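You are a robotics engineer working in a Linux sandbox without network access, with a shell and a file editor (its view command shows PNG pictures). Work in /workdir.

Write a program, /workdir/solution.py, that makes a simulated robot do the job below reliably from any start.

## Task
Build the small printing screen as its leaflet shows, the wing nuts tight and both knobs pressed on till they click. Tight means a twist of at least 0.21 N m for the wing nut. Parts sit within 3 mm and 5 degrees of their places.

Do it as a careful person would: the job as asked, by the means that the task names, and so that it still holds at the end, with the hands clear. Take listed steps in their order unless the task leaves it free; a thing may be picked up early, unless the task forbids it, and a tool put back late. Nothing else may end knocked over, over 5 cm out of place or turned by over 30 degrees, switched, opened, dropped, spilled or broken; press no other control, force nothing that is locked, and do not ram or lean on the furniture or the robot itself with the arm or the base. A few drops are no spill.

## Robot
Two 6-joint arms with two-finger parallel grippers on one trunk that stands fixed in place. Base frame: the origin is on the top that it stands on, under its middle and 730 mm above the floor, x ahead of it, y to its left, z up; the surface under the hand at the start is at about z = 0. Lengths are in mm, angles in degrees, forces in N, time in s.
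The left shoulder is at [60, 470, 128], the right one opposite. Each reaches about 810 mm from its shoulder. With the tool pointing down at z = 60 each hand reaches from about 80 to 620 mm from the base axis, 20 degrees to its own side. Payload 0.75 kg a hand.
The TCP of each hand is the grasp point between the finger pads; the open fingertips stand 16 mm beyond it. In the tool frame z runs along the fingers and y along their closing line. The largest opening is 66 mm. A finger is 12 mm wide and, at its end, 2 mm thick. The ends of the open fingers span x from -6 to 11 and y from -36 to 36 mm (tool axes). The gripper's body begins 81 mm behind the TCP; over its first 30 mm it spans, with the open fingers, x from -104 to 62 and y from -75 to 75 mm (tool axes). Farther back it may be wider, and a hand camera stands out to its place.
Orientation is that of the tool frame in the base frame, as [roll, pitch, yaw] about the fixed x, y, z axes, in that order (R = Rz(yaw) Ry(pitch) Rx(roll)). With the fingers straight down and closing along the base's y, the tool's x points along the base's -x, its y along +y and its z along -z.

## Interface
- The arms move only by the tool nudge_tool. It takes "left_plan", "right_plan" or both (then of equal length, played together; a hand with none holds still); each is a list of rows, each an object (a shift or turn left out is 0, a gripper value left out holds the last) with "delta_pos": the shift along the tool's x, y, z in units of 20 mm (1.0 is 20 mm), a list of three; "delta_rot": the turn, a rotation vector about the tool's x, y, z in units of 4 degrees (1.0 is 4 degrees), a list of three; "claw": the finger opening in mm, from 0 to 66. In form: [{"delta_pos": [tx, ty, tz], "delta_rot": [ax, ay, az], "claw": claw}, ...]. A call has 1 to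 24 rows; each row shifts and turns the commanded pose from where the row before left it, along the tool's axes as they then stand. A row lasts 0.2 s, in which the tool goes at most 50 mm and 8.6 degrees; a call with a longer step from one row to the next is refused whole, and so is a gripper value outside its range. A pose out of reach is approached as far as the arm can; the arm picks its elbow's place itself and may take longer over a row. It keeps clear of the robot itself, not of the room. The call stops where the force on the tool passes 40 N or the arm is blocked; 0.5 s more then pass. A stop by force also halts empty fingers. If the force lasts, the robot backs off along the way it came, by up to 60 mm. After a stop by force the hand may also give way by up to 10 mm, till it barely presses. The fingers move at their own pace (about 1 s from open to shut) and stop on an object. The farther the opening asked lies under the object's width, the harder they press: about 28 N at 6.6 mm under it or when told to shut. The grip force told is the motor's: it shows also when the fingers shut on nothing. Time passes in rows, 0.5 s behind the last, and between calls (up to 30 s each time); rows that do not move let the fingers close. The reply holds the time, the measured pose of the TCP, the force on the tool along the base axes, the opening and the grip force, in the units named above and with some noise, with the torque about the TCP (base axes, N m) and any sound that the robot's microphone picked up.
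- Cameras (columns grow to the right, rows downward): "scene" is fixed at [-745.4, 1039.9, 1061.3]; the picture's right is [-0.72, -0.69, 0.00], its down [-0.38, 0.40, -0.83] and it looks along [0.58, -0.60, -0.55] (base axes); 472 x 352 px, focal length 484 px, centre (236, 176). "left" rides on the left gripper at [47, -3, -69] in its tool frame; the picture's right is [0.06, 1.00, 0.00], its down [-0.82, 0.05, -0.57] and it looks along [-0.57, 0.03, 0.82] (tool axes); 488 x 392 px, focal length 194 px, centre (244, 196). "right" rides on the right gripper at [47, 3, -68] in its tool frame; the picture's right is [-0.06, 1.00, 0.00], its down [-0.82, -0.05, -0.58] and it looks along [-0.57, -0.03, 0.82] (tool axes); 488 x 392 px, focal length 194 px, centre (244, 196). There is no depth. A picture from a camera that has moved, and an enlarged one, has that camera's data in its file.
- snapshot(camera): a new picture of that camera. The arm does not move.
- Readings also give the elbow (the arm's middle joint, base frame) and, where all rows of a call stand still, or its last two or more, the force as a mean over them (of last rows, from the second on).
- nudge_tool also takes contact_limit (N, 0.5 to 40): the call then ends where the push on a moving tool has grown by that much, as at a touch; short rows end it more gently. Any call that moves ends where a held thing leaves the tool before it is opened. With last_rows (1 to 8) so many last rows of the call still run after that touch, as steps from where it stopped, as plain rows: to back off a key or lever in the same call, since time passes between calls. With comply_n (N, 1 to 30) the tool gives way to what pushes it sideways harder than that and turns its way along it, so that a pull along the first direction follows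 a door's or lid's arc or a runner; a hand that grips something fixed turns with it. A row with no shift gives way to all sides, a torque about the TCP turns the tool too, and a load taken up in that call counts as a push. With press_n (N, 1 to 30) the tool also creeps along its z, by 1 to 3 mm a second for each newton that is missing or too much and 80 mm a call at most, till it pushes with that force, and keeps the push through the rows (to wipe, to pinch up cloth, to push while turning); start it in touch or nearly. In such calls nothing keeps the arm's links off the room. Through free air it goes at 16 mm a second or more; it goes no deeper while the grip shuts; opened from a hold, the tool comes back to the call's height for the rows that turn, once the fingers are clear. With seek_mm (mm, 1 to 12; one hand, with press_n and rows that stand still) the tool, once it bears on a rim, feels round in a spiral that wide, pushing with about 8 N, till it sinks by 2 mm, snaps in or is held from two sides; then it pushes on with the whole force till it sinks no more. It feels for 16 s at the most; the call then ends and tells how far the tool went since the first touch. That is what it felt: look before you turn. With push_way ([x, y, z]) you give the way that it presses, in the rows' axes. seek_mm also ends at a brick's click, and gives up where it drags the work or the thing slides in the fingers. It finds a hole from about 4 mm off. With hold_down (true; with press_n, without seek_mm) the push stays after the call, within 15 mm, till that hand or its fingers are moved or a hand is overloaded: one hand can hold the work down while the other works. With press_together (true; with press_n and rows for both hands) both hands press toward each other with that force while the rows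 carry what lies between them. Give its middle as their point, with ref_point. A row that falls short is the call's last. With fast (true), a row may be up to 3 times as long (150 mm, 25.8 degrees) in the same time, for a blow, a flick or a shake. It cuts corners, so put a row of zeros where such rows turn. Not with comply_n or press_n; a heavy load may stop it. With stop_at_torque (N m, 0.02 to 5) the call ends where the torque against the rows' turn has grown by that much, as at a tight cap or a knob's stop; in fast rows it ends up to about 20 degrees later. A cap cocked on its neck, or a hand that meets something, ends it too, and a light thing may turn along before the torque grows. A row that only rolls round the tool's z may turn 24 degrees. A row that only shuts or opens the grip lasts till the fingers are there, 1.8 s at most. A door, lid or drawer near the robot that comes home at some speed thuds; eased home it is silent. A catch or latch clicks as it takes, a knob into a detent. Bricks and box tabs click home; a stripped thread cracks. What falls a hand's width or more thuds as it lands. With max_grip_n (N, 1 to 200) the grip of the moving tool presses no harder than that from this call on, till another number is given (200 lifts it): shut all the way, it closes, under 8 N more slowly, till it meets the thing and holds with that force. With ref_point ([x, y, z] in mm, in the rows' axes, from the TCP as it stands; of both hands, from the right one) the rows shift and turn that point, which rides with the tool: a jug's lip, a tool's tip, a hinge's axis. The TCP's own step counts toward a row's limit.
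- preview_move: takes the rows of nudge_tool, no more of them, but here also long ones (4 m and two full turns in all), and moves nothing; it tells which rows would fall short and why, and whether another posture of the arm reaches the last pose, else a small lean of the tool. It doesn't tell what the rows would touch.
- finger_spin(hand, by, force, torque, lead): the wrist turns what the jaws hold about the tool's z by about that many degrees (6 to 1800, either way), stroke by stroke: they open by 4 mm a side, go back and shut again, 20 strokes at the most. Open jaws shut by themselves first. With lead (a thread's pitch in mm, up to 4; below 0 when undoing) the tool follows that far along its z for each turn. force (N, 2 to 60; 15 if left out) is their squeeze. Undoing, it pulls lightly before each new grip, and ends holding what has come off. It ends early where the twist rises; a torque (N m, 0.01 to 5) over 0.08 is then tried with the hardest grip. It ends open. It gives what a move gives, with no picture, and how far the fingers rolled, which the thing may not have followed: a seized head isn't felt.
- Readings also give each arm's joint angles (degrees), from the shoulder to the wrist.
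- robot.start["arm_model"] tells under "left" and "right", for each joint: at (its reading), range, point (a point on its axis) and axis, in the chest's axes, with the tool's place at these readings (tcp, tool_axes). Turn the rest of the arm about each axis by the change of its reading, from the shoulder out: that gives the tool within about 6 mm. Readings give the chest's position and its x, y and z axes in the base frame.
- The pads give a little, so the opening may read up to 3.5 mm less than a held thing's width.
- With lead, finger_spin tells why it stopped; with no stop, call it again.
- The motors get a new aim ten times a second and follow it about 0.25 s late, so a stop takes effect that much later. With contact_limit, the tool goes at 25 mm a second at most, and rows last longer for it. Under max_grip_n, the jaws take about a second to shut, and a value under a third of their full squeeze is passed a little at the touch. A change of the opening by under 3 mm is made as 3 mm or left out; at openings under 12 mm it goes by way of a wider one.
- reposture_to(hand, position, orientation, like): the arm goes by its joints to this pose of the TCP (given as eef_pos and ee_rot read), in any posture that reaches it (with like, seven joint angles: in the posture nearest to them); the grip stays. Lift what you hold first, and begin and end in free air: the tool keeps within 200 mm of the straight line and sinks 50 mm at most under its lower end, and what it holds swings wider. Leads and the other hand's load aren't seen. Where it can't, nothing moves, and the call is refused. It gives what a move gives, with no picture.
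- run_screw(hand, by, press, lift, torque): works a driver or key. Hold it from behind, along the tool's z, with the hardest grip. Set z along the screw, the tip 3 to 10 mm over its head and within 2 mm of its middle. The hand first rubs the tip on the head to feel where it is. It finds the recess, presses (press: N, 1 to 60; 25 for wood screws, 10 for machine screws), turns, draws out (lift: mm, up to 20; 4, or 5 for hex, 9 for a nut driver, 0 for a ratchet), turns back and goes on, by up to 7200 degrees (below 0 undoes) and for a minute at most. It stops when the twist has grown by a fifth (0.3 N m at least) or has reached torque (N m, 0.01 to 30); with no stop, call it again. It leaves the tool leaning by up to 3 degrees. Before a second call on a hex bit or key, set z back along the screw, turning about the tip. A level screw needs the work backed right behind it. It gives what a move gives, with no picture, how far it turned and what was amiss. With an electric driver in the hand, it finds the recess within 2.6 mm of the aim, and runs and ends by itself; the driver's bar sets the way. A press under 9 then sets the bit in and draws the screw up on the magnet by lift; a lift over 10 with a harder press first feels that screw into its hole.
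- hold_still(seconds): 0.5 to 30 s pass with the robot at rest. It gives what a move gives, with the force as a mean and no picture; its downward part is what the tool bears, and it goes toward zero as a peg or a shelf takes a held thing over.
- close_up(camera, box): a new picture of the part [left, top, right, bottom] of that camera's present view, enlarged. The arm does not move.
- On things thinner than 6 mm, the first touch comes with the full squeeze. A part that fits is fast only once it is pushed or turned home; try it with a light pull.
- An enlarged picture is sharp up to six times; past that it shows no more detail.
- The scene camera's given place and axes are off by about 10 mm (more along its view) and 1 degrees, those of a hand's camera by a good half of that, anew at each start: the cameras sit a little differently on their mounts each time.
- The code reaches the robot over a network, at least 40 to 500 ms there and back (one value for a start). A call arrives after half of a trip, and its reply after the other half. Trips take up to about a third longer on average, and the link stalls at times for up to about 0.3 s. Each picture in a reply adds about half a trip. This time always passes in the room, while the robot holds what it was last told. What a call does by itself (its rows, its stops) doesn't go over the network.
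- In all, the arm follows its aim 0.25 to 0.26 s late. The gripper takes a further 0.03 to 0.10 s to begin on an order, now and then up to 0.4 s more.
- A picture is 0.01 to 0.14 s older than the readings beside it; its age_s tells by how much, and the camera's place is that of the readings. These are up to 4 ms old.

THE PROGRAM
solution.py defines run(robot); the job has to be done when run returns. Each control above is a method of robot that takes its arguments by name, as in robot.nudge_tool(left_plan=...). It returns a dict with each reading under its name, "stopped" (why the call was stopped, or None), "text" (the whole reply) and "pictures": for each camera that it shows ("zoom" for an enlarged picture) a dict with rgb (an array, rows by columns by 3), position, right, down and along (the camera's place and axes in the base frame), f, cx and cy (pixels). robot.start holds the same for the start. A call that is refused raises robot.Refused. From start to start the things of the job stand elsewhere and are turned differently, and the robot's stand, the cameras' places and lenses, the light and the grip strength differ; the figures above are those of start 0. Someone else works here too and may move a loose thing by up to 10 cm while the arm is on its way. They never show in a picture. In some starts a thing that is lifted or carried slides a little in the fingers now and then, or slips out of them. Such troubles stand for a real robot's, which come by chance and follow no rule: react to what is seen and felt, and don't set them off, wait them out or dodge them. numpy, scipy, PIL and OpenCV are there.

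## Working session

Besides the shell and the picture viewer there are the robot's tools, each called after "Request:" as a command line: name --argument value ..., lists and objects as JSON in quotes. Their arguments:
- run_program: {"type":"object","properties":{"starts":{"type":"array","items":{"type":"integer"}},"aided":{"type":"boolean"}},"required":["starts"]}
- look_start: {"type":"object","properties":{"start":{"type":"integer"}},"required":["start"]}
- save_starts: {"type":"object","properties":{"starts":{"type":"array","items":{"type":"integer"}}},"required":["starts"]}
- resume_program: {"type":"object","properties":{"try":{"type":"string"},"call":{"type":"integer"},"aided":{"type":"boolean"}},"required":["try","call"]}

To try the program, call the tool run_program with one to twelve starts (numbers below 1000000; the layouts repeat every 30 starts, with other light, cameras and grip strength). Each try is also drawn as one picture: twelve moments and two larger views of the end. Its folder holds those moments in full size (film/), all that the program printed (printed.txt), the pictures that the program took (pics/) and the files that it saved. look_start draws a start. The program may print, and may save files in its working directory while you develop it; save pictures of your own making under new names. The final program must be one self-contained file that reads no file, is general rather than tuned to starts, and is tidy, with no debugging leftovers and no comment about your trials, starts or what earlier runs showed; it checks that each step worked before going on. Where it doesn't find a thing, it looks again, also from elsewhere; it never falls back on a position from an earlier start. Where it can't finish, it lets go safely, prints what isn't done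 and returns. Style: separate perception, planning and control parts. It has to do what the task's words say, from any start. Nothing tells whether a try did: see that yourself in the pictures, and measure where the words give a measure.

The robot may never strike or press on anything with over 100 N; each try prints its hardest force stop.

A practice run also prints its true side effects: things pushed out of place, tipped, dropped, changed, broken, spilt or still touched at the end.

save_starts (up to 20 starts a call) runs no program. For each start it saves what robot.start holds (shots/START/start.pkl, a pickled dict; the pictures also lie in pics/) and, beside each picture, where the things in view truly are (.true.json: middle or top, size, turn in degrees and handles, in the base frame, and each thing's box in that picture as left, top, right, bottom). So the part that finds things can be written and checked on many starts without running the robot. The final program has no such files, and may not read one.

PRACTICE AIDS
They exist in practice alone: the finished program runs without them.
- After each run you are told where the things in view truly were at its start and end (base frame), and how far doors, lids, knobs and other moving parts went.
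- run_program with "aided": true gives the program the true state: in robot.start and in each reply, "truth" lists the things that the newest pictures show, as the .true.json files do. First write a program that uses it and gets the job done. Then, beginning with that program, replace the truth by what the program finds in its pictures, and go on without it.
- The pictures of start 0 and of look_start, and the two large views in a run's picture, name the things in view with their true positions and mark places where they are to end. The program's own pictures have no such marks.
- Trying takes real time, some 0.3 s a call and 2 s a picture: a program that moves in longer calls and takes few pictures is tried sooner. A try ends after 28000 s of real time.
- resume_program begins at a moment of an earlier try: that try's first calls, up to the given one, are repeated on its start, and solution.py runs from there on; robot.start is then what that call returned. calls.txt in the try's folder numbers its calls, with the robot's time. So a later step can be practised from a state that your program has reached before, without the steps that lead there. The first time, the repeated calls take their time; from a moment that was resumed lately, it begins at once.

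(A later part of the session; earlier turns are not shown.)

```bash
cd /workdir; cat src/e_stock.py; sed -n 95,198p src/b_models.py; cat dev/rp.py dev/n.sh dev/o.sh dev/st7.py
```

```text
# ======================================================================================
# Perception: telling the parts apart and taking stock
# ======================================================================================


def bar_from_strip(pictures, T, length, kinds, on_frame):
    """The bar that a wooden strip on the map is, or None; where none fits flat, one may lie on something."""
    pictures = sorted(pictures, key=lambda p: norm(p.camera[:3, 3] - T[:3, 3]) + 1e3 * ~p.shows(T[None, :3, 3], 20)[0])[:3]
    fits = []
    for left, right in ((12, 12), (22, 22), (30, 30), (25, 5), (5, 25)) if on_frame else ((0, 0), (20, 0), (0, 20), (20, 20)):
        for kind in kinds:
            spare, propped = kind.size[0] - length, bool(left or right)
            if -45 < spare < 130:
                play = max(abs(spare) / (4 if on_frame else 2), 8)
                slope = pose(rot_y(np.degrees(left - right) / (kind.size[0] - 40)), (0, 0, (left + right) / 2))
                starts = [T @ shift(way * play, aside) @ slope @ stance for way in (-1, 0, 1) for stance in kind.stances
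                          for aside in ((0,) if propped and not on_frame else (0, -7, 7))]
                spread = (3, 3, 4, 8, 8, 5) if propped else (0.5, 0.5, 4, 8, 8, 1)
                fit = best_fit(pictures, kind.model, starts, spread, (7, 5, 3, 2, 1.5))
                doubt = 0.04 * (tilt_of(fit.pose) > 20) + 0.05 * propped + 0.002 * abs(spare) * (not on_frame)
                fits.append((fit.quality - doubt, kind, fit.pose))
        if max((fit[0] for fit in fits), default=1) > (0.7 if on_frame else 0.55):
            break
    quality, kind, T = max(fits, key=lambda fit: fit[0], default=(0, None, None))
    note('strip', length, [round(float(f[0]), 2) for f in fits], quality, kind and kind.name, *([T[:3, 3], tilt_of(T)] if kind else []))
    return Part(kind, T) if quality > 0.33 else None


def edge_directions(picture, scale):
    """The edges of a shrunk picture as complex numbers of the doubled angle, up to 1 long for clear edges."""
    small = cv2.resize(260 * picture.light ** 0.22, None, fx=scale, fy=scale, interpolation=cv2.INTER_AREA)
    across, down = (cv2.Sobel(small, -1, *order) / 4 for order in ((1, 0), (0, 1)))
    field = ((down - 1j * across) ** 2).sum(2)
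    return gaussian_filter(field / (np.abs(field) + (1.5 * picture.faint) ** 2), 1.0)


def located(picture, model, starts, reach, tilt, blockers=()):
    """Slides each start's edges over a close-up, up to `reach` each way, and fits the few that match best."""
    pixel, placed = 0.6, []
    scale, r = norm(picture.camera[:3, 3] - starts[0][:3, 3]) / picture.f / pixel, int(reach / pixel)
    field, near = np.pad(edge_directions(picture, scale), r + 1), 1 - 0.1 * (np.mgrid[-1:1:2j * r + 1j, -1:1:2j * r + 1j] ** 2).sum(0)
    for T in starts:
        X, along, weight = edge_samples(picture, model, T, blockers, 70)
        if len(X) > 15:
            uv = picture.project(apply(T, X))
            pattern = weight * (unit(picture.project(apply(T, X + 0.05 * along)) - uv) @ (1, -1j)) ** 2
            windows = (field[row:row + 2 * r + 1, column:column + 2 * r + 1] for column, row in (scale * uv).astype(int) + 1)
            score = near * sum(map(np.multiply, pattern, windows)).real / (weight.sum() + 5)
            slide = (np.array(np.unravel_index(score.argmax(), score.shape))[::-1] - r) / scale
            origin, moved_to = picture.on_plane(uv.mean(0) + np.array([(0, 0), slide]), apply(T, X)[:, 2].mean())
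            placed.append((score.max(), shift(*moved_to - origin) @ T))
    placed.sort(key=lambda pair: -pair[0])
    fits = [fit_model([picture], model, T, (tilt, tilt, 15, 4, 4, 3), (first, 1.5, 1.5, 0.8, 0.4), None, blockers)
            for _, T in placed[:3] for first in (4, 2)]
    return max(fits, key=lambda fit: fit.quality * min(1.0, fit.count / 60), default=Fit(starts[0]))


def yaws_of(kind, T):
    """The turns about the upright axis to try on a small part that rests like this."""
    return range(0, 360, 18) if abs(T[2, 2]) < 0.98 else range(-90, 90, 18) if kind is NUT else [0]


def is_plausible(picture, part, floors, blockers):
    """Whether a fitted small part is in sight, rests on something, and is colourless as metal or black plastic are.

    A washer on its edge must also be brighter than the shadow along a bar, which has its shape.
    """
    model = part.kind.model
    solids = [model.a[model.owner == k] for k, _ in model.solids]
    X = apply(part.pose, np.vstack([0.6 * points + 0.4 * points.mean(0) for points in solids]))
    shown = picture.shows(X) & ~picture.hidden(X, blockers)
    if shown.mean() < 0.3 or not any(-6 < model.lowest(part.pose) - floor < 13 for floor in floors):
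        return False
    red, green, blue = np.log(picture.colours(picture.project(X[shown])[None])[0]).T
    dark = np.median(green) < np.log(np.median(picture.light[..., 1])) - 0.8
    return (np.abs(red - blue) < 0.65).mean() > 0.55 and not (dark and part.kind is WASHER and tilt_of(part.pose) > 55)


def small_part_at(picture, p, floors, kinds, likely, blockers=()):
    """The small part of one of these kinds that a close-up shows near p on one of these floors, or None.

    The likely kind is favoured, and so is the upright stance: a flat washer also looks like a tilted one.
    """
    fits, sight = [], picture.project(p)
    for kind in sorted(kinds, key=lambda kind: kind is not likely):
        for stances, tilt, favour in ((kind.stances[:1], 1.2, 0.1), (kind.stances[1:], 5, 0)):
            starts = []
            for floor, stance in itertools.product(floors, stances):
                place = picture.on_plane(sight, floor + apply(stance, kind.middle)[2])
                starts += [flat_pose(*place[:2], yaw, floor) @ stance for yaw in yaws_of(kind, stance)]
            fit = located(picture, kind.model, starts, 18, tilt, blockers)
            part = Part(kind, fit.pose)
            quality = fit.quality * is_plausible(picture, part, floors, blockers)
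            fits.append((quality + favour + 0.05 * (kind is likely), quality, part))
        if max(quality for _, quality, _ in fits) > 0.75:
            break
    note('fits', *[f'{part.kind.name} {quality:.2f}' for _, quality, part in fits])
    return max((found for found in fits if found[1] > 0.5), key=lambda found: found[0], default=[None])[-1]


def refit_bar(picture, kind, T, blockers):
    """A bar's pose near this one; where that fits badly, it may lie farther aside or on another of its faces."""
    across, fits = unit(np.cross(UP, T[:3, 0])), []
    floor = kind.model.lowest(T)
    rolled = [flat_pose(*apply(T, BAR_MIDDLE)[:2], yaw_of(T), floor) @ stance for stance in kind.stances]
    for poses, sideways, enough in (([T], [0], 0.78), (rolled, [0, -7, 7], 0.6), ([T], [-12, 12, -24, 24], 0)):
        starts = [shift(*y * across) @ start @ shift(x=x) for start in poses for x in (0, -7, 7, -18, 18) for y in sideways]
        fits.append(best_fit([picture], kind.model, starts, (1, 1, 6, 6, 6, 2), (7, 5, 3, 2, 1.2), blockers))
        if max(fit.quality for fit in fits) > enough:
            break
    return max(fits, key=lambda fit: fit.quality + 0.06 * (fit is fits[0]))


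def refit(picture, kind, T, blockers):
    """A part's pose in a picture, given about where it is."""
    if kind in BARS:
        return refit_bar(picture, kind, T, blockers)
    fit = fit_model([picture], kind.model, T, (1, 1, 10, 5, 5, 2), (5, 3, 2, 1.5, 0.8, 0.4), None, blockers)
    if fit.quality < 0.7:
        starts = [turned_about(apply(T, kind.middle), rot_z(yaw)) @ T for yaw in yaws_of(kind, T)]
        again = located(picture, kind.model, starts, 10, 1, blockers)
        fit = again if again.quality > fit.quality + 0.03 else fit
    return fit


def near_misses(picture, kind, T):
    """Poses that a fit may have taken for this one: a bar slid along, or a washer's two rims mixed up."""
    if kind in BARS:
        return [T @ shift(x=x) for x in sorted(range(-15, 16, 3), key=abs)]
    sight, right = unit(T[:3, 3] - picture.camera[:3, 3]), picture.camera[:3, 0]
    errors = itertools.product((0, -3, 3), (0, -5, 5)) if kind is WASHER else [(0, 0)]
    return [shift(*depth * sight) @ turned_about(T[:3, 3], rot_of(tilt * right)) @ T for depth, tilt in errors]


def fit_in_fingers(pictures, kind, held):
    """Where a part sits between the fingers, given where it was last; all poses are in the tool's frame."""
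    search, prior = (5, 3, 2, 1.2, 0.7, 0.4), squared(kind, held)
    spread = (1 if kind in BARS else 2, 6, 2 if kind in BARS else 3, 4, 1, 4)
    fit = fit_model(pictures, kind.model, held, spread, search, prior)
    if fit.quality < 0.62:
        slides = [shift(x, 0, z) @ prior for x, z in ((7, 0), (-7, 0), (0, 6), (0, -5))]
        slides += [pose(rot_y(turn)) @ prior for turn in ((-8, 8, -17, 17) if kind in BARS else (-25, 25))]
        again = best_fit(pictures, kind.model, slides, (3, 12, 4, 6, 1, 5), search)
        fit = again if again.quality > fit.quality + 0.08 else fit
    T, search = fit.pose, (0.6, 0.4, 0.3)
    if kind in BARS:
        T, search = squared(kind, T) @ shift(x=(held[:3, 3] - T[:3, 3]) @ T[:3, 0]), (1.5, 1, 0.6, 0.4)
    fits = [fit_model(pictures, kind.model, start, spread, search) for start in near_misses(pictures[0], kind, T)]
    return fits[int(np.argmax([fit.quality - 0.0015 * k for k, fit in enumerate(fits)]))]


def cells_of_parts(parts, margin):
    cells = np.zeros(GRID.shape[:2], bool)
    for foot, half_x, half_y, _ in (part.blocks()[0] for part in parts):
        cells |= cells_under(foot, half_x + margin, half_y + margin)
    return cells


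def large_patches(mask, area):
    labels, stats = cv2.connectedComponentsWithStats(mask.astype(np.uint8))[1:3]
    return mask & (stats[labels, -1] * CELL ** 2 > area)


def rough_part(scene, p, shade):
    """A small part as far as the map tells: dark ones are knobs, those on the rest are washers."""
    floor = scene.floor_under(p)
    kind = KNOB if shade < -0.42 else WASHER if floor == RAIL_TOP else NUT
    return Part(kind, shift(p[0], p[1], floor), seen=False)


def plain_patches(scene, bars):
    """The cells of the bars' free tops, and those of the stencil."""
    corners = np.any([cells_under(scene.panel @ shift(x, y), 20, 20) for x, y in STUDS], axis=0)
    tops = cells_of_parts(bars, -2) & ~corners & ~cells_of_parts([part for part in scene.mounted() if part not in bars], 4)
    covered = cells_of_parts([part for part in scene.loose() if part.kind in BARS], 12)
    return tops & ~covered, cells_under(scene.panel, 94, 64) & ~covered


def cells_of_leaves(panel):
    return np.any([cells_within(panel, leaf) for leaf in LEAVES] + [cells_under(panel, 1, 58)], axis=0)


def take_in_spots(scene, spots, earlier):
    """Clear spots become parts, those seen closely before if they are still there; faint ones become hints."""
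    scene.hints = []
    for strength, p, shade in spots:
        same = [part for part in earlier if part not in scene.parts and norm(part.middle[:2] - p) < 10]
        part = same[0] if same else rough_part(scene, p, shade)
        (scene.parts if same or strength > 0.25 else scene.hints).append(part)


def find_panel_again(scene, pictures):
    """Follows the panel where it has been moved."""
    model = scene.assembly()[0]
    fits = [find_panel(picture, scene.panel, model) for picture in sorted(pictures, key=lambda p: -int(stencil_mask(p).sum()))[:5]]
    best = max((fit for fit in fits if fit), key=lambda fit: fit.quality, default=None)
    note('panel again', [fit and round(float(fit.quality), 2) for fit in fits], best and pose_error(best.pose, scene.panel))
    scene.move_panel(levelled(best.pose if best else scene.panel, 0))


def loose_bars(pictures, table, known, frame):
    """The bars on the table; where some are missing, also those that lie up on the frame."""
    known = known | cells_of_parts(frame, 10)
    kinds = [kind for kind in BARS if sum(bar.kind is kind for bar in frame) < 2]
    bars = list(filter(None, (bar_from_strip(pictures, *strip, kinds, False) for strip in table.strips(known))))
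    if len(frame) + len(bars) < 4:
        nothing = np.zeros_like(known)
        strips = TableMap(pictures, nothing, nothing, FRAME_TOP + 12).strips(known | cells_of_parts(bars, 14))
        bars += filter(None, (bar_from_strip(pictures, *strip, kinds, True) for strip in strips))
    return bars


def survey_table(scene, room, pictures):
    """Fills in the scene and the room's limits from pictures of the whole table."""
    find_panel_again(scene, pictures)
    frame = [part for part in scene.mounted() if part.kind in BARS]
    earlier = [part for part in scene.loose() if part.seen_closely and part.kind in SMALL_PARTS]
    table = TableMap(pictures, cells_of_parts(frame, 0), cells_under(scene.panel, 58, 66))
    panel = cells_under(scene.panel, 136, 106)
    board = table.board(grown(panel, 8))
    if board.any():
        middle, (a, b), angle = cv2.minAreaRect(GRID[board].astype(np.float32))
        scene.rest = flat_pose(*middle, angle + 90 * (b > a))
    bulky = opened(table.seen & ~table.bare & ~table.wood & ~panel & ~board, 44)
    bars = loose_bars(pictures, table, grown(bulky, 6) | grown(board, 4), frame)
    scene.parts = scene.mounted() + bars
    known = panel | grown(board, 4) | cells_of_parts(bars, 12)
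    fixed = bulky | large_patches(grown(opened(table.seen & ~table.bare & ~known, 8), 3), 2600)
    room.take_limits(fixed, table.seen)
    scene.elbow_room = distances(fixed | board | ~table.seen)
    spots = table.spots(known & ~board | grown(fixed, 8), plain_patches(scene, frame), cells_of_leaves(scene.panel))
    note('spots', *[f'{s:.2f}{p}' for s, p, _ in spots if room.on_table(p)][:16])
    take_in_spots(scene, [spot for spot in spots if room.on_table(spot[1])], earlier)
    scene.adopt_seated()
            other = owner != k
            drawn = np.array([piece.planes is None for piece in self.pieces])[owner]
            hidden |= other & solid.hides(eye, X, -0.1)
            hidden |= other & ~drawn & (solid.faces_touched(X) == 1)
        return hidden


def circle(radius, z, x=0.0, y=0.0, sides=32):
    a = np.radians(np.arange(sides) * 360 / sides)
    return np.c_[x + radius * np.cos(a), y + radius * np.sin(a), np.full(sides, z)]


def turned(profile, x=0.0, y=0.0, sides=32, **style):
    """A body of revolution from (radius, height) pairs."""
    return Solid(np.vstack([circle(r, z, x, y, sides) for r, z in profile]), **style)


def box(half_x, half_y, low, high, rounding=0.0, x=0.0, y=0.0, **style):
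    r = rounding
    corners = itertools.product((x + r - half_x, x + half_x - r), (y + r - half_y, y + half_y - r),
                                (low + r, high - r))
    return Solid(list(corners), rounding, **style)


def flat(points, z):
    return np.c_[np.array(points, float), np.full(len(points), z)]


def rectangle(half_x, half_y):
    return np.array([(half_x, half_y), (-half_x, half_y), (-half_x, -half_y), (half_x, -half_y)], float)


STUDS = rectangle(116, 86)
PANEL_TOP, PRINT_TOP, STUD_TOP = 2.0, 1.2, 30.2
BAR_HEIGHT, PEG_HEIGHT, WASHER_HEIGHT = 20.0, 12.0, 2.5
LEAVES = [np.array(leaf) * (mirror, 1) for mirror in (1, -1) for leaf in (
    [(3.3, -42.2), (30.3, -37.1), (43.5, -17.7), (19.2, -21.5)],
    [(3.3, -19.2), (25.8, -14.3), (36.9, 5.1), (16.2, 1.2)],
    [(3.4, 3.5), (21.2, 8.4), (30.3, 27.9), (13.3, 24.2)],
    [(3.3, 26.2), (16.5, 31.2), (23.6, 50.7), (10.5, 47.0)])]
NUT_WING = [(5.1, 1.3), (10.8, 3), (16.5, 11.3), (16.3, 15), (15.4, 17.1), (13.7, 18), (10.5, 17.9), (9.3, 17.2), (5, 7.5)]
WING_TIPS = np.array([(16.5, 0, 13), (-16.5, 0, 13)])


def stud(x=0.0, y=0.0, base=0.0):
    """A stud, with heights counted from `base` above the table."""
    shank = turned([(3, PANEL_TOP - base), (3, STUD_TOP - 1.7 - base), (2, STUD_TOP - base)], x, y, 24, crease=0)
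    return [shank, Line(circle(2, STUD_TOP - base, x, y, 24), weight=2)]


def peg(foot):
    top = foot + PEG_HEIGHT
    return [turned([(4, foot), (4, top - 1.7), (2.8, top)], sides=24, crease=0), Line(circle(2.8, top, sides=24), weight=2)]


def panel_model():
    leaves = [Line(flat(leaf, PRINT_TOP)) for leaf in LEAVES]
    outlines = [Line(flat(rectangle(130, 100), PANEL_TOP), weight=0.4), Line(flat(rectangle(102, 72), PANEL_TOP - 0.1))]
    return Model(outlines + leaves + [piece for x, y in STUDS for piece in stud(x, y)])


def bar_model(half, low, *extras):
    """A bar whose lapped ends keep the ten millimetres above `low`; the shoulders' edges hardly show."""
    body = box(half - 28.9, 14, 0, BAR_HEIGHT, 0.5, crease=0.4)
    body.edges = [edge for edge in body.edges if edge[0][1] == edge[1][1]]
    pieces = [body, *extras]
    for way in (1, -1):
        pieces += [box(14.45, 14, low, low + 10, 0.5, way * (half - 14.45), crease=0.4),
                   Line(circle(3.8, low + 10, way * (half - 14)), weight=3),
                   Line(circle(3.8, low, way * (half - 14)), (0, 0, -1), 3)]
    return Model(pieces)


def washer_model():
    return Model([turned([(11, 0), (11, WASHER_HEIGHT)], sides=48, crease=0.6), Line(circle(3.35, WASHER_HEIGHT))])


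def nut_model():
    wings = [Solid([(mirror * x, y, z) for x, z in NUT_WING for y in (-1.3, 1.3)], crease=0.2) for mirror in (1, -1)]
    return Model([turned([(7, 0), (7, 8)], crease=0.5), Line(circle(3.1, 0), (0, 0, -1), 0.5),
                  Line(circle(3.1, 8), weight=0.5)] + wings)


def knob_model():
    return Model([turned([(8.9, 0), (8.9, 17.2)], crease=0), turned([(10.7, 19.5), (10.7, 26.7)], rounding=3.3, crease=0)])


PANEL = panel_model()
FINGERTIP, PAD_MIDDLE = 15.5, 3.5
FINGER_OUTLINE = np.array([(12.95, 12.7, -8), (8.43, 1.56, 16.05), (8.61, -0.06, 15.46),
                           (-1.23, -0.15, 15.25), (-9.65, 2.23, -8)])
FINGER = Model([Solid([(8.5, 1.6, 16), (8.6, 0, 15.5), (-1.2, -0.1, 15.3), (-1.2, 1.6, 16),
                       (22.5, 36, -58), (22.5, 7, -58), (-28, 7.3, -58), (-28, 36, -58)]),
                Solid([(x, y, z) for x, z in ((20, -33), (29, -46), (33, -60), (33, -75), (-28, -75), (-28, -58))
                       for y in (7, 36)])])


def finger_outlines(gap):
    return Model([Line((FINGER_OUTLINE + (0, gap / 2, 0)) * (1, side, 1), (1, 0, -1), closed=False)
                  for side in (1, -1)])


def finger_blockers(tool, gap):
    return [(FINGER, tool @ np.diag([1.0, side, 1, 1]) @ shift(y=gap / 2), 0.7) for side in (1, -1)]
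from dv import *
import sol, functools, os
exec(open('/workdir/dev/wrap.py').read().split('def checkpoint')[0]+'''
def restored(data): return _build(_pk.loads(_zl.decompress(data)))''',sol.__dict__)
def folder(run): return sorted(glob.glob(f'/workdir/runs/{run}*'))[0]
@functools.lru_cache(None)
def calls(run):
    L=pickle.load(open(folder(run)+'/calls.pkl','rb')); out={}; n=None
    refused=[int(l.split()[0]) for l in open(folder(run)+'/replies.txt') if 'REFUSED' in l[:40]]
    first=[l.split() for l in open(folder(run)+'/replies.txt') if l[0].isdigit()][0]
    n=int(first[0])-1-[k for k,c in enumerate(L) if c[0] not in('snapshot','close_up','preview_move')][0]
    for c in L:
        n+=1
        while n in refused: n+=1
        out[n]=c
    return out
def job_at(run,n):
    cks=sorted(glob.glob(folder(run)+'/ck_*.bin')); ok=[c for c in cks if int(c.split('ck_')[1][:4])<=n]
    return sol.restored(open((ok or cks[:1])[-1],'rb').read())
def pic(run,n,job=None):
    job=job or job_at(run,n); C=calls(run); name,kw,_=C[n]; side=kw['camera']; arm=job.hands[side].arm
    k=max(m for m in C if m<n and side+'_finger_gap' in C[m][2]); arm.take(C[k][2])
    fs=sorted((f for f in glob.glob(folder(run)+'/pics/*.png') if not os.path.basename(f).startswith('000_')),key=lambda f:int(os.path.basename(f).split('_')[0]))
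    ns=[m for m in C if C[m][0] in('snapshot','close_up')]; f=fs[ns.index(n)-len(ns)]
    return arm.picture_of(load(f))
def kept(run,n,name): return pickle.load(open(folder(run)+f'/k_{n:04d}_{name}.pkl','rb'))
def kept_list(run,name): return sorted(int(f.split('/k_')[1][:4]) for f in glob.glob(folder(run)+f'/k_*_{name}.pkl'))
#!/bin/bash
# notes of a run with the number of the last call
awk '/^[0-9]/{n=$1} /^#/{$1=""; print n $0} /^(Trace|  File|[A-Za-z]*Error)/{print}' $(ls -d /workdir/runs/$1* | head -1)/replies.txt | sed 's/  */ /g; s/\[ /[/g; s/ \]/]/g; s/\.\([] ]\)/\1/g' | awk -v a=${2:-0} -v b=${3:-99999} '$1+0>=a && $1+0<=b || $1+0==0' | cut -c1-${4:-260}
#!/bin/bash
# overview of a run
dev/n.sh $1 0 99999 150 | grep -E "SETBACK|transfer|Error|shift|offset" | awk '{ if ($2=="transfer") {printf "; %s %s %s", $1,substr($3,1,1),$4} else if ($2=="offset") printf "."; else if ($2=="shift") printf "; %s shift",$1; else {$2="!!"; printf "; %s", substr($0,1,60)} } END {print ""}'
import sys,glob,re
rows=[]
num=lambda s:[float(x) for x in re.findall(r'-?\d+\.?\d*',s)]
for pre in sys.argv[1:]:
  for f in sorted(glob.glob(f'/workdir/runs/{pre}*/replies.txt')):
    cur=None;n=0
    for l in open(f):
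        if l[0].isdigit(): n=l.split()[0]
        if not l.startswith('#'): continue
        w=l.split()
        if w[1]=='transfer':
            cur=None
            if w[3]=='wing':
                t=num(l.split('tilt')[1])[0]; t2=num(l.split(']')[2])[0]; c=num(l.split('cost')[1])
                if t>20: cur=dict(run=f.split('/')[-2].replace('_start','/'),n=n,t=round(t),t2=round(t2),cost=round(c[0]),l1=round(180-c[1]),l2=round(180-c[2])); rows.append(cur)
        elif cur is not None:
            if w[1]=='check' and 'ck' not in cur: cur['ck']=num(l)[2:5]
            if w[1]=='at': cur['at']=num(l)[:3]
            if w[1]=='gripped': cur['gap']=num(l)[0]; cur['z2']=num(l)[4]
            if w[1]=='SETBACK': cur['out']='!'+' '.join(w[2:])[-22:]; cur=None
            elif w[1]=='inspect': cur['out']=w[-1] if l.count('[')>1 else 'gone'; cur=None
for r in sorted(rows,key=lambda r:(r['t2']>60,r['l1'])): print(r['run'],r['n'],'t',r['t'],'>',r['t2'],'c',r['cost'],'lean',r['l1'],r['l2'],'ck',r.get('ck'),'at',r.get('at'),'gap',r.get('gap'),r.get('z2'),r.get('out'))
import pickle,numpy as np
print('----')
out=[]
for r in rows:
    d='/workdir/runs/'+r['run'].replace('/','_start')
    ks=sorted(int(x.split('/k_')[1][:4]) for x in glob.glob(d+'/k_*_check.pkl')); k=[m for m in ks if m>int(r['n'])+1][0]
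    T=pickle.load(open(d+f'/k_{k:04d}_check.pkl','rb'))[2][0]
    out.append((r['t2']>60,abs(np.degrees(np.arcsin(T[2,0]))).round(),r['l1'],r['t'],r.get('at',[0]*3) and r.get('at',[0]*3)[2],r.get('gap'),(r.get('out') or '')[:12],r['run'],r['n']))
for o in sorted(out,key=lambda o:o[:3]): print('fetch' if o[0] else 'stand',*o[1:],end=' | ')
```

```bash
cd /workdir; python3 dev/build.py lib >/dev/null; python3 dev/st7.py 053 056 | sed -n '/----/,$p' | tr '|' '\n' | cut -c1-70 | paste - - | column -t -s$'\t'; for s in 19 21 22 23; do echo "== $s"; dev/o.sh 056_start$s | sed 's/.*washer; //' | cut -c1-1800; done
```

```text
== 19
748 r washer.; 801 r wing; 827 r wing.; 1001 !! the panel is not where it was; 1078 r wing; 1104 r wing; 1117 !! the fingers did not close on a wing nut; 1197 r wing.; 1243 !! a wing nut sits askew in the fingers; 1339 r knob; 1349 !! the fingers did not close on a knob; 1435 r wing..; 1640 r wing; 1666 r wing; 1679 !! the fingers did not close on a wing nut; 1765 r wing; 1798 l wing.; 1971 r wing; 1996 r wing; 2016 !! stopped in row 2 (right hand): the held thing left t; 2119 !! no wing nut is in sight and within reach
== 21
634 r washer.; 680 r wing; 706 r wing.; 853 r wing; 882 r wing.; 1039 r wing; 1066 r wing; 1073 !! a wing nut is not where it was; 1152 r wing; 1182 r wing; 1213 l wing.; 1358 l wing; 1417 !! no wing nut is in sight and within reach; 1525 !! no wing nut is in sight and within reach; 1632 !! no wing nut is in sight and within reach; 1725 !! no wing nut is in sight and within reach; 1821 !! no wing nut is in sight and within reach; 1928 !! no wing nut is in sight and within reach
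== 22
553 r washer...; 633 r wing; 660 r wing.; 815 !! the panel is not where it was; 894 r wing; 920 r wing.; 1084 !! the panel is not where it was; 1161 r wing; 1176 !! the fingers did not close on a wing nut; 1259 r wing; 1297 l wing.; 1455 !! no wing nut is in sight and within reach; 1530 !! no wing nut is in sight and within reach; 1599 !! no wing nut is in sight and within reach; 1676 !! no wing nut is in sight and within reach
== 23
633 r washer..; 701 l washer.; 754 r wing; 783 r wing.; 957 shift; 973 r wing; 999 r wing.; 1026 !! a part slipped out of the fingers; 1104 r knob; 1116 !! the fingers did not close on a knob; 1194 l knob; 1197 !! a knob is not where it was; 1282 r wing; 1308 r wing..; 1514 r wing; 1539 r wing; 1550 !! the fingers did not close on a wing nut; 1635 r wing; 1670 l wing.; 1815 r wing; 1847 r wing; 1869 r wing; 1891 r wing; 1914 r wing; 1935 r wing; 1957 r wing; 1977 r wing; 1999 r wing; 2023 r wing; 2043 r wing; 2065 r wing; 2089 r wing; 2109 r wing; 2131 r wing; 2154 r wing; 2177 r wing; 2197 r wing; 2218 r wing; 2240 r wing; 2263 r wing; 2287 r wing; 2307 r wing; 2329 r wing; 2352 r wing; 2380 r wing; 2400 r wing; 2422 r wing; 2442 r wing; 2464 r wing; 2486 r wing; 2510 r wing; 2531 r wing; 2551 r wing; 2571 r wing; 2593 r wing; 2614 r wing; 2637 r wing; 2657 r wing; 2677 r wing; 2699 r wing; 2722 r wingbash: column: command not found
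```

```bash
cd /workdir; python3 dev/st7.py 053 056 | sed -n '/----/,$p' | tr '|' '\n' | cut -c1-70 | paste - - ; dev/n.sh 056_start23 1810 1875 200 | grep -vE "settled|fits"; dev/n.sh 056_start21 1355 1420 200 | grep -vE "settled"
```

```text
----	stand 0.0 22 89 0.1 31.8 0.27 053/2 542 
 stand 0.0 22 90 0.0 31.7 0.2 056/18 701 	 stand 0.0 22 90 -0.2 31.6 0.25 056/19 801 
 stand 0.0 32 90 -0.2 31.7 0.03 053/12 834 	 stand 0.0 32 93 0.0 31.7 0.13 053/12 1066 
 stand 0.0 32 92 -0.1 31.7 0.17 053/12 1264 	 stand 0.0 32 93 -0.3 31.7 0.11 053/14 1122 
 stand 0.0 32 93 -0.9 31.6 0.24 053/4 873 	 stand 0.0 32 89 -0.4 31.6 0.29 053/4 1083 
 stand 0.0 32 94 -0.6 31.8 0.1 056/22 633 	 stand 0.0 40 90 -0.4 31.6 0.17 053/11 784 
 stand 0.0 40 89 0.3 31.8 0.3 053/2 1036 	 stand 0.0 40 90 0.1 31.7 0.16 053/6 734 
 stand 0.0 40 90 -0.3 31.8 0.23 056/15 1254 	 stand 0.0 40 90 -1.7 31.8 0.21 056/15 1435 
 stand 0.0 40 90 0.3 31.8 0.32 056/16 915 	 stand 0.0 40 90 0.6 31.7 0.2 056/18 895 
 stand 0.0 40 90 0.2 31.7 0.02 056/20 721 	 stand 0.0 40 91 0.0 31.7 0.14 056/20 923 
 stand 0.0 40 90 0.7 32.0 0.26 056/21 853 	 stand 1.0 22 90 0.4 31.6 0.28 053/11 605 
 stand 1.0 22 90 0.2 31.6 0.13 053/13 943 	 stand 1.0 22 90 0.9 31.6 0.1 053/13 1219 
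 stand 1.0 22 91 -0.4 31.8 0.13 056/15 1015 	 stand 1.0 22 90 -0.4 32.0 1.03 056/21 680 
 stand 1.0 22 90 0.3 31.7 0.24 056/23 754 	 stand 1.0 22 91 0.6 31.7 0.19 056/23 1282 
 stand 1.0 32 90 0.1 31.7 0.22 053/14 2061 	 stand 1.0 32 91 0.8 31.8 0.14 056/15 1638 
 stand 1.0 32 90 0.9 31.7 0.14 056/18 1482 	 stand 1.0 40 91 -0.2 31.7 0.08 053/6 543 
 stand 1.0 40 90 -0.0 31.8 0.2 056/16 1514 	 stand 1.0 40 91 -1.1 31.7 0.21 056/23 973 
 stand 2.0 22 90 -0.2 31.8 0.15 056/22 894 	 stand 3.0 40 91 0 None !ut is not w 053/14 1034 
 stand 3.0 40 91 -1.0 31.7 0.08 056/20 1231 	 stand 3.0 40 90 -1.1 31.7 0.09 056/20 1459 
 stand 7.0 40 91 0 None !ut is not w 056/21 1066 	 stand 17.0 32 91 -2.5 30.6 0.64 053/2 1292 
 stand 18.0 22 90 -1.0 30.1 !s now the m 053/11 1047 	 stand 18.0 22 89 0.2 2.0 !ot close on 053/11 1383 
 stand 18.0 22 89 -0.5 30.7 !s now the m 053/12 1621 	 stand 18.0 22 89 -0.9 31.2 0.34 053/4 1561 
 stand 18.0 22 90 -0.3 30.6 0.41 056/16 1312 	 stand 18.0 22 90 0.1 30.5 gone 056/21 1152 
 stand 18.0 40 91 -1.6 11.9 0.21 053/13 1529 	 stand 18.0 40 91 -0.7 30.3 0.2 053/13 1730 
 stand 18.0 40 90 -1.5 11.9 !s now the m 053/14 1333 	 stand 18.0 40 90 -0.9 30.5 !s now the m 053/2 773 
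 stand 18.0 40 90 -0.4 8.2 0.06 053/4 1295 	 stand 18.0 40 91 -1.3 0.0 !ot close on 053/6 949 
 stand 18.0 40 90 -0.6 30.7 4.68 053/6 1392 	 stand 18.0 40 90 -1.8 0.0 !ot close on 056/18 1121 
 stand 18.0 40 90 -2.3 0.0 !ot close on 056/19 1104 	 stand 18.0 40 91 -2.3 30.5 !s now the m 056/19 1996 
 stand 18.0 40 90 -1.6 0.0 !ot close on 056/23 1539 	 stand 19.0 32 90 -2.8 0.0 !ot close on 056/16 820 
 stand 19.0 40 90 -1.7 30.3 !ped out of  053/13 1432 	 stand 19.0 40 90 -2.8 30.6 4.54 053/14 1429 
 stand 19.0 40 90 -2.6 30.4 !s now the m 053/14 1642 	 stand 19.0 40 90 -2.6 7.8 !and rests o 056/16 699 
 stand 19.0 40 91 -0.8 30.3 0.19 056/16 1111 	 stand 19.0 40 90 -2.4 0.0 !ot close on 056/19 1666 
 fetch 0.0 0 119 -1.8 31.7 89.14 053/12 1592 	 fetch 0.0 0 90 -1.1 10.5 90.64 053/13 1703 
 fetch 0.0 0 90 1.0 31.8 90.46 053/2 744 	 fetch 0.0 0 120 -2.0 31.6 89.3 053/4 1534 
 fetch 0.0 0 90 0.8 31.8 90.35 056/16 672 	 fetch 0.0 0 90 -4.1 31.7 90.34 056/18 1089 
 fetch 0.0 0 90 0.4 31.6 90.31 056/19 1078 	 fetch 0.0 0 91 0.4 32.0 90.67 056/21 1039 
 fetch 0.0 12 89 -0.9 31.6 118.97 053/11 990 	 fetch 0.0 12 90 -1.2 31.6 90.03 053/13 1405 
 fetch 0.0 12 90 -1.8 30.4 90.14 053/14 1613 	 fetch 0.0 12 119 -1.6 31.8 90.64 053/2 1265 
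 fetch 0.0 12 91 0.4 31.6 90.27 053/4 1268 	 fetch 0.0 12 92 2.5 9.8 gone 056/21 1358 
 fetch 0.0 22 89 -0.6 9.1 89.79 056/23 1514 	 fetch 0.0 40 91 -0.9 31.6 119.52 053/4 1508 
 fetch 1.0 0 119 -1.4 31.6 89.9 053/11 1020 	 fetch 1.0 0 119 -1.4 31.6 89.04 053/11 1356 
 fetch 1.0 0 89 -1.6 31.7 90.7 053/6 918 	 fetch 1.0 0 119 -2.1 31.7 92.27 053/6 1055 
 fetch 1.0 0 90 0.1 31.8 90.65 056/16 1083 	 fetch 1.0 0 119 -0.7 31.8 89.55 056/16 1284 
 fetch 1.0 12 92 0.5 31.7 90.28 053/6 1367 	 fetch 1.0 22 95 -0.3 9.9 119.1 053/11 1331 
 fetch 1.0 22 92 -0.0 31.7 90.26 053/14 1306 	 fetch 2.0 0 90 -0.1 31.6 89.9 056/19 1640 
 fetch 2.0 12 89 -0.3 31.8 119.1 053/2 1237 	 fetch 2.0 22 91 0.2 31.6 90.51 056/19 1971 
 fetch 18.0 0 92 -0.7 1.9 !ot close on 053/6 1084 	 fetch 18.0 12 90 -0.4 12.5 1.15 056/23 1815 
 fetch 19.0 0 90 -1.5 1.8 !ot close on 056/22 1161 	 
1815 transfer right wing nut [187.9 -109.5 6.4] tilt 90.39 -> None [372.8 -261.5 7] 90.39 cost 96.09 leans 168.0 168.0
1821 check wing nut 0.94 285 [-0.2 -0.8 0.5 0.4 -0.3 0.1]
1826 at grip [1.1 0.3 -0.4 0.4 0 0.2]
1827 gripped 12.5 32.7 [-4 0.2 -6.8 -0.1 0.5 0.7]
1834 hold 0.51 106 [2.5 -0.6 -4.9 -1 2.9 4.1]
1838 put 1 [-2.8 -0.5 -4.3 -0.3 0.3 -0.1] tilt 90.78
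1847 inspect right wing nut [372.8 -269.3 7] wing nut [2.4 12.9 3.5] 1.15
1847 transfer right wing nut [375.2 -256.4 10.4] tilt 1.15 -> None [390 -290 0] 0.0 cost 80.4 leans 180.0 178.85
1849 check wing nut 0.89 295 [-0.1 0.3 -0.2 0.8 0.8 0.4]
1854 at grip [-0.3 0.3 0.6 0.1 -0.2 0.1]
1855 gripped 12.7 33.3 [0 0.7 1.1 0.3 -0.4 0.1]
1863 put 1 [-1 -0.9 -0.8 -0.3 -0 -0.1] tilt 0.26
1869 inspect right wing nut [391.9 -288.9 9] wing nut [-0.7 0.3 0.8] 0.97
1869 transfer right wing nut [391.2 -288.5 9.8] tilt 0.97 -> None [390 -290 0] 0.0 cost 80.52 leans 180.0 179.03
1874 check wing nut 0.89 296 [-0 -0.1 0.2 0.8 0.6 0.2]
1358 panel 0.8 129 [0.1 1.3 -0 0.6 0.2 -0.7]
1358 check wing nut 0.88 294 [0.4 0.1 -1.8 -0.4 -0.6 18.4]
1358 sits True [0.4 0.1 -1.8 -0.9 0.2 -129.2]
1358 transfer left wing nut [177.1 -17.5 5.7] tilt 92.35 -> None [365.5 262.2 7.3] 92.35 cost 136.41 leans 168.0 168.0
1366 check wing nut 0.88 279 [-0 0 1 -0.1 -0.3 -0.6]
1370 at grip [1.2 -0.1 2.5 -0.4 -0.3 -0.1]
1371 gripped 9.8 22.3 [1.2 0.3 2.3 -0.4 -0.4 -0.2]
1377 hold 0.72 180 [-3.4 3.9 4.1 0.9 -2 3.3]
1380 put 1 [0.3 -0.7 1 -0.2 -0 0.1] tilt 92.17
1387 fits wing nut 0.00 wing nut 0.00 knob 0.00 knob 0.00
1387 inspect left wing nut [369.5 270.9 7]
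1395 fits knob 0.91 knob 0.50
1395 inspect right knob [212 -420 15] knob [1.8 6.4 -0.7] 0.35
1399 fits knob 0.90 knob 0.52
1399 inspect right knob [284 -352 15] knob [0.2 4.8 -0.9] 0.21
1403 fits wing nut 0.18 wing nut 0.16 knob 0.07 knob 0.09
1403 inspect right wing nut [556 -526 9]
1409 fits wing nut 0.00 wing nut 0.41 knob 0.32 knob 0.00
1409 inspect right wing nut [316 20 11]
1413 fits wing nut 0.43 wing nut 0.40 knob 0.00 knob 0.00
1413 inspect right wing nut [364 14 11]
1417 fits wing nut 0.00 wing nut 0.00 knob 0.34 knob 0.00
1417 inspect right wing nut [316 -2 11]
1417 SETBACK no wing nut is in sight and within reach
```

```bash
cd /workdir; cat dev/t_resume.py dev/few.py dev/build.py; sed -n 1,60p dev/wrap.py | cut -c1-170; ls runs/056_start19/ck_11* runs/056_start19/ck_10*; grep -n "def tool_pose" -A8 src/a_geometry.py; grep -n "def on_table" -B2 -A8 src/f_paths.py
```

```text
def run(robot):
    job=restored(); job.build(); job.finish()
MOST_SETBACKS=6
import sys,glob,base64,os,re
parts=sorted(glob.glob('/workdir/src/*.py'))
extra=[a for a in sys.argv[1:] if a.endswith('.py')]
txt='\n\n'.join(open(p).read().rstrip('\n')+'\n' for p in parts)
open('/workdir/dev/sol.py','w').write(txt+'\n\ndef note(*a): pass\ndef keep(*a): pass\ndef checkpoint(*a): pass\n')
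for a in sys.argv[1:]:
    if a.endswith('.bin'):
        n=int(os.path.basename(a).split('_')[1]); print('resume',a.split('/')[-2],'call',n)
        txt+=f"\nCALL0={n}\nSTATE={base64.b64encode(open(a,'rb').read())!r}\n"
for e in extra: txt+='\n\n'+open(e).read()
if 'final' in sys.argv:
    txt=''.join(l for l in txt.splitlines(True) if not re.match(r'\s*(note|keep|checkpoint)\(',l))
if 'lib' not in sys.argv: open('/workdir/solution.py','w').write(txt)
import pickle as _pk, traceback as _tb, io as _io, base64 as _b64, zlib as _zl
class _Proxy:
    def __init__(s,r): s._r=r; s.start=r.start; s.Refused=r.Refused; s.log=[]; s.f=open('replies.txt','w'); s.n=globals().get('CALL0',0); s.truth={}; s.clock=0
    def __getattr__(s,name):
        fn=getattr(s._r,name)
        def call(**kw):
            try: r=fn(**kw)
            except s._r.Refused as e:
                s.n+=1; s.f.write(f"{s.n} {name} REFUSED {e}\n"); raise
            s.n+=1; s.log.append((name,kw,{k:v for k,v in r.items() if k!='pictures'})); s.clock=r.get('clock') or getattr(s,'clock',0)
            if name not in('snapshot','close_up','preview_move'):
                keep=[l for l in r['text'].split('\n') if not any(l.startswith(p) for p in ('left_','right_','chest','clock'))]
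                side='left' if 'left_plan' in kw or kw.get('hand')=='left' else 'right'
                s.f.write(f"{s.n} {name[:5]} {side[0]} t={r.get('clock')} n={len(kw.get(side+'_plan',[]))} { {k:v for k,v in kw.items() if 'plan' not in k and k not in ('
            return r
        return call
class _P(_pk.Pickler):
    def persistent_id(s,o):
        if isinstance(o,_Proxy): return 'robot'
        if isinstance(o,Kind): return 'kind:'+o.name
        if isinstance(o,type) and globals().get(o.__name__) is o and o.__module__==Kind.__module__: return 'class:'+o.__name__
class _U(_pk.Unpickler):
    def persistent_load(s,k):
        if k=='robot': return globals().get('PROXY')
        if k.startswith('kind:'): return [x for x in LEAFLET_ORDER if x.name==k[5:]][0]
        return globals()[k[6:]]
def _plain(o):
    if isinstance(o,_Proxy): return ('@robot',)
    if isinstance(o,Kind): return ('@kind',o.name)
    if id(o) in _memo: return ('@ref',id(o))
    if type(o).__name__ in globals() and hasattr(o,'__dict__') and not isinstance(o,np.ndarray):
        _memo.add(id(o)); return ('@obj',type(o).__name__,id(o),{k:_plain(v) for k,v in o.__dict__.items()})
    if isinstance(o,dict): return {k:_plain(v) for k,v in o.items() if k not in('truth','text','arm_model')}
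    if isinstance(o,list): return [_plain(v) for v in o]
    if isinstance(o,tuple) and any(hasattr(v,'__dict__') and not isinstance(v,np.ndarray) for v in o): return ('@tuple',[_plain(v) for v in o])
    if isinstance(o,np.ndarray) and o.size>50000 and o.dtype==np.float32: return np.round(o).astype(np.int16)
    return o
def _build(o):
    if isinstance(o,tuple) and o and isinstance(o[0],str):
        if o[0]=='@robot': return globals().get('PROXY')
        if o[0]=='@kind': return [x for x in LEAFLET_ORDER if x.name==o[1]][0]
        if o[0]=='@tuple': return tuple(_build(v) for v in o[1])
        if o[0]=='@ref': return _objs[o[1]]
        if o[0]=='@obj':
            x=object.__new__(globals()[o[1]]); _objs[o[2]]=x; x.__dict__.update({k:_build(v) for k,v in o[3].items()}); return x
    if isinstance(o,dict): return {k:_build(v) for k,v in o.items()}
    if isinstance(o,list): return [_build(v) for v in o]
    return o
_objs={}
def checkpoint(job,name=''):
    globals()['_memo']=set()
    try: open(f'ck_{PROXY.n:04d}_{name}.bin','wb').write(_zl.compress(_pk.dumps(_plain(job))))
    except Exception as e: note('CKFAIL',repr(e)[:100])
def restored(data=None):
    return _build(_pk.loads(_zl.decompress(data or _b64.b64decode(STATE))))
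def note(*a):
    np.set_printoptions(precision=1,suppress=True,linewidth=200)
    PROXY.f.write('# '+' '.join(str(round(float(x),2)) if isinstance(x,(float,np.floating)) else str(x) for x in a)+'\n'); PROXY.f.flush()
def keep(name,picture,*items):
    img=(255*(picture.rgb[...,::-1]/255.)**.8).astype(np.uint8)
runs/056_start19/ck_1079_wingnut.bin
runs/056_start19/ck_1101_wingnut.bin
runs/056_start19/ck_1105_wingnut.bin
runs/056_start19/ck_1194_wingnut.bin
runs/056_start19/ck_1198_wingnut.bin
114:def tool_pose(p, yaw, lean=0.0):
115-    """Fingers down, camera looking toward `yaw`; a positive lean lowers the camera's side."""
116-    return pose(rot_z(yaw) @ rot_y(180.0 - lean), p)
117-
118-
119-SHOULDER = {"left": np.array([60.0, 470.0, 128.0]), "right": np.array([60.0, -470.0, 128.0])}
120-UPPER_ARM, ELBOW_OFFSET, FOREARM, HAND = 305.85, 11.227, 300.0, 199.8
121-JOINT_LOW = np.array([-170.0, -98.0, 24.0, -170.0, 7.0, -171.0])
122-JOINT_HIGH = np.array([170.0, 66.0, 170.0, 170.0, 122.0, 171.0])
63-            self.leaflet = (foot[:, 1].min(), foot[:, 1].max(), X[:, 0].min())
64-
65:    def on_table(self, p):
66-        """Whether a point lies on the part of the table that the arms work on."""
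67-        return p[0] > 40 and self.wall + 8 < p[1] < 560 and 112 < min(radius_of(side, p) for side in SHOULDER) < 720
68-
69-    def over_clutter(self, X):
70-        return bool(self.clutter[cells_of(X[X[:, 2] < 165])].any())
71-
72-    def clearance(self, side, q, load=TIP):
73-        """How far the arm and its load (points in the tool's frame) stay from all that."""
```

```bash
cd /workdir; python3 - <<'E'
import sys; sys.path.insert(0,'/workdir/dev')
from ed import *
sub('g_grips.py','''    """By the tips of its wings, or failing that by its boss; upright, also on the wrist's axis, to be turned."""
    tips, upright, grips = apply(T, WING_TIPS), tilt_of(T) < 20, []
    point = np.r_[tips.mean(0)[:2], tips[:, 2].min()]
    low = max(point[2] - (9.5 if upright else 6), floor - 0.5)
    for flip, lean in itertools.product((90, -90), LEANS):
        spins = upright and lean == 0
        tool = pinch(point, yaw_of(T) + flip, lean, low) @ shift(x=2.5 * spins)
        grips.append(Grip(inverse(tool) @ T, 33, 0.3 * abs(lean), not spins, low < floor))
''','''    """By the tips of its wings, or failing that by its boss; upright, also on the wrist's axis, to be turned.

    Where it lies with one wing down, the hand is banked to match.
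    """
    tips, upright, grips = apply(T, WING_TIPS), tilt_of(T) < 20, []
    point = np.r_[tips.mean(0)[:2], tips[:, 2].min()]
    low = max(point[2] - (9.5 if upright else 6), floor - 0.5)
    bank = BANK_SHARE * np.degrees(np.arcsin(T[2, 0])) * (abs(T[2, 0]) > 0.15 and not upright)
    banking = turned_about(tips[tips[:, 2].argmin()], rot_of(bank * unit(np.cross(T[:3, 0], UP))))
    for flip, lean in itertools.product((90, -90), LEANS):
        spins = upright and lean == 0
        tool = banking @ pinch(point, yaw_of(T) + flip, lean, low) @ shift(x=2.5 * spins)
        tool = shift(z=max(low - apply(tool, fingertips(45))[:, 2].min(), 0) * bool(bank)) @ tool
        grips.append(Grip(inverse(tool) @ T, 33, 0.3 * abs(lean), not spins, low < floor))
''')
sub('g_grips.py','CARRY_HEIGHT = 62.0\n','CARRY_HEIGHT = 62.0\nBANK_SHARE, BANK_PRESS = 0.8, 4.0\n')
sub('i_skills.py','''        arm.come_down(tool, 1.8 if kind in BARS else 1.2, clear, 1.5 * grip.touch)
        if grip.touch:
            arm.relax()
''','''        banked = abs(tool[2, 1]) > 0.1
        arm.come_down(tool, 1.8 if kind in BARS else 1.2, clear, (BANK_PRESS if banked else 1.5) * grip.touch)
        if grip.touch and not banked:
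            arm.relax()
''')
E
cat > dev/t_roll.py <<'E'
def run(robot):
    global BANK_SHARE, BANK_PRESS
    job=restored(); pl=job.planner; sc=job.scene
    nut=min((p for p in sc.loose(NUT) if p.seen_closely and not p.upright), key=lambda p:-abs(p.pose[2,0]))
    for share,press,lean in CONFIGS:
        BANK_SHARE,BANK_PRESS=share,press
        try:
            for _ in range(4):
                if not nut.seen_closely or nut not in sc.parts:
                    nut.seen_closely=False
                    if nut not in sc.parts: sc.parts.append(nut)
                    if not job.inspect(nut):
                        job.survey()
                        for p in sc.loose():
                            if not p.seen_closely and norm(p.middle-nut.middle)<90: job.inspect(p)
                        nut=min(sc.loose(NUT),key=lambda p:norm(p.middle-nut.middle))
                gs=[(c,g) for c,g in pl.usable_grips('right',nut) if g.width==33]
                mine=[(c,g) for c,g in gs if abs(abs(np.degrees(np.arcsin(g.tool_for(nut.pose)[2,0])))-lean)<4]
                t=pl.to_spot('right',nut,mine,pl.handy_spots('right',nut),True) if abs(nut.pose[2,0])>0.2 else None
                if t: break
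                def onward(T):
                    laid=Part(NUT,T); sc.parts.remove(nut)
                    m=[(c,g) for c,g in pl.usable_grips('right',laid) if g.width==33 and abs(abs(np.degrees(np.arcsin(g.tool_for(T)[2,0])))-lean)<4]
                    w=pl.to_spot('right',laid,m,[laid.middle[:2]],True); sc.parts.append(nut)
                    return w.cost if w else np.inf
                if nut.upright: print('upright'); return
                pl.used_spots.clear()
                job.carry_out(pl.to_spot('right',nut,gs,pl.handy_spots('right',nut),False,onward,enough=1))
            hand=job.hand('right'); origin=nut.pose; roll=np.degrees(np.arcsin(origin[2,0]))
            hand.take(nut,t.grip); g0=hand.width
            hand.travel(hand.arm.above(t.goal@inverse(hand.held),30)); g1=hand.arm.gap
            hand.look_at_hold(); h=hand.held
            print('share',share,'press',press,'lean',lean,'roll %.0f'%roll,'gap',g0,g1,hand.arm.gap,'tips',apply(h,WING_TIPS).round(1).tolist())
            hand.put(origin); nut.seen_closely=False
        except (Missed,Blocked) as e:
            print('share',share,'press',press,'lean',lean,'FAIL',str(e)[:50],job.hands['right'].arm.gap)
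            hand=job.hands['right']; hand.part=None; hand.arm.set_grip(50); hand.rise(); nut.seen_closely=False
    job.finish()
CONFIGS=[(0.8,4,l) for l in (40,32,22)]*3
E
python3 dev/build.py runs/056_start19/ck_1105_wingnut.bin dev/t_roll.py dev/wrap.py
```

```text
resume 056_start19 call 1105
```

Request:
resume_program --try "056_start19" --call 1105

```text
start 19: the program ran to its end; ended at 1656 s after 117 calls; force stops 0; side effects: none; picture: runs/057_start19/film.png
truly, at the start (base frame, mm): stencil panel middle [271.0, 13.0, 15.0], turned 4.0 degrees; long frame bar middle [386.0, 179.0, 10.0], turned 10.0 degrees; short frame bar middle [449.0, -139.0, 16.0], turned 0.0 degrees; long frame bar middle [366.0, 282.0, 10.0], turned 9.0 degrees; short frame bar middle [459.0, -221.0, 16.0], turned 11.0 degrees; washer middle [275.0, 456.0, 18.0], turned -94.0 degrees; washer middle [270.0, 396.0, 18.0], turned -94.0 degrees; washer middle [345.0, 450.0, 18.0], turned -94.0 degrees; washer middle [340.0, 391.0, 18.0], turned -94.0 degrees; lifting knob middle [510.0, -54.0, 15.0], turned 27.0 degrees; lifting knob middle [371.0, -356.0, 15.0], turned 5.0 degrees; wing nut middle [430.0, -368.0, 7.0], turned -98.0 degrees; wing nut middle [448.0, -69.0, 7.0], turned -172.0 degrees; wing nut middle [172.0, -196.0, 7.0], turned -117.0 degrees; screen leaflet middle [684.0, 20.0, 133.0], turned -90.0 degrees; washer rest middle [307.0, 423.0, 9.0], turned -94.0 degrees
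truly, at the end (base frame, mm): stencil panel middle [298.0, -11.0, 15.0], turned 83.0 degrees; long frame bar middle [384.0, -21.0, 12.0], turned -97.0 degrees; short frame bar middle [285.0, -127.0, 18.0], turned -7.0 degrees; long frame bar middle [213.0, -1.0, 12.0], turned 83.0 degrees; short frame bar middle [313.0, 104.0, 18.0], turned 173.0 degrees; washer middle [200.0, -117.0, 23.0], turned -101.0 degrees; washer middle [227.0, 114.0, 23.0], turned -160.0 degrees; washer middle [371.0, -137.0, 23.0], turned -176.0 degrees; washer middle [397.0, 94.0, 23.0], turned -132.0 degrees; lifting knob middle [371.0, -356.0, 15.0], turned 5.0 degrees; wing nut middle [199.0, -117.0, 33.0], turned 11.0 degrees; wing nut middle [448.0, -69.0, 7.0], turned -172.0 degrees; wing nut middle [370.0, -268.0, 6.0], turned 120.0 degrees; glue can nozzle middle [450.0, 568.0, 147.0], slid to -0.0 (shut 0.0, open 3.0); washer rest middle [307.0, 423.0, 9.0], turned -94.0 degrees; can middle [450.0, 568.0, 68.0], turned -90.0 degrees
truly, parts that move: glue can nozzle slides from 0 (shut) to 3 (open) mm: -0 at the start, -0 to -0 on the way, -0 at the end
share 0.8 press 4 lean 40 roll 18 gap 14.4 14.4 14.4 tips [[7.8, -16.5, 12.4], [9.3, 16.5, 13.9]]
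Traceback (most recent call last):
  File "solution.py", line 3223, in run
    try: _run(P)
         ~~~~^^^
  File "solution.py", line 3143, in run
    hand.take(nut,t.grip); g0=hand.width
                  ^^^^^^
AttributeError: 'NoneType' object has no attribute 'grip'
```

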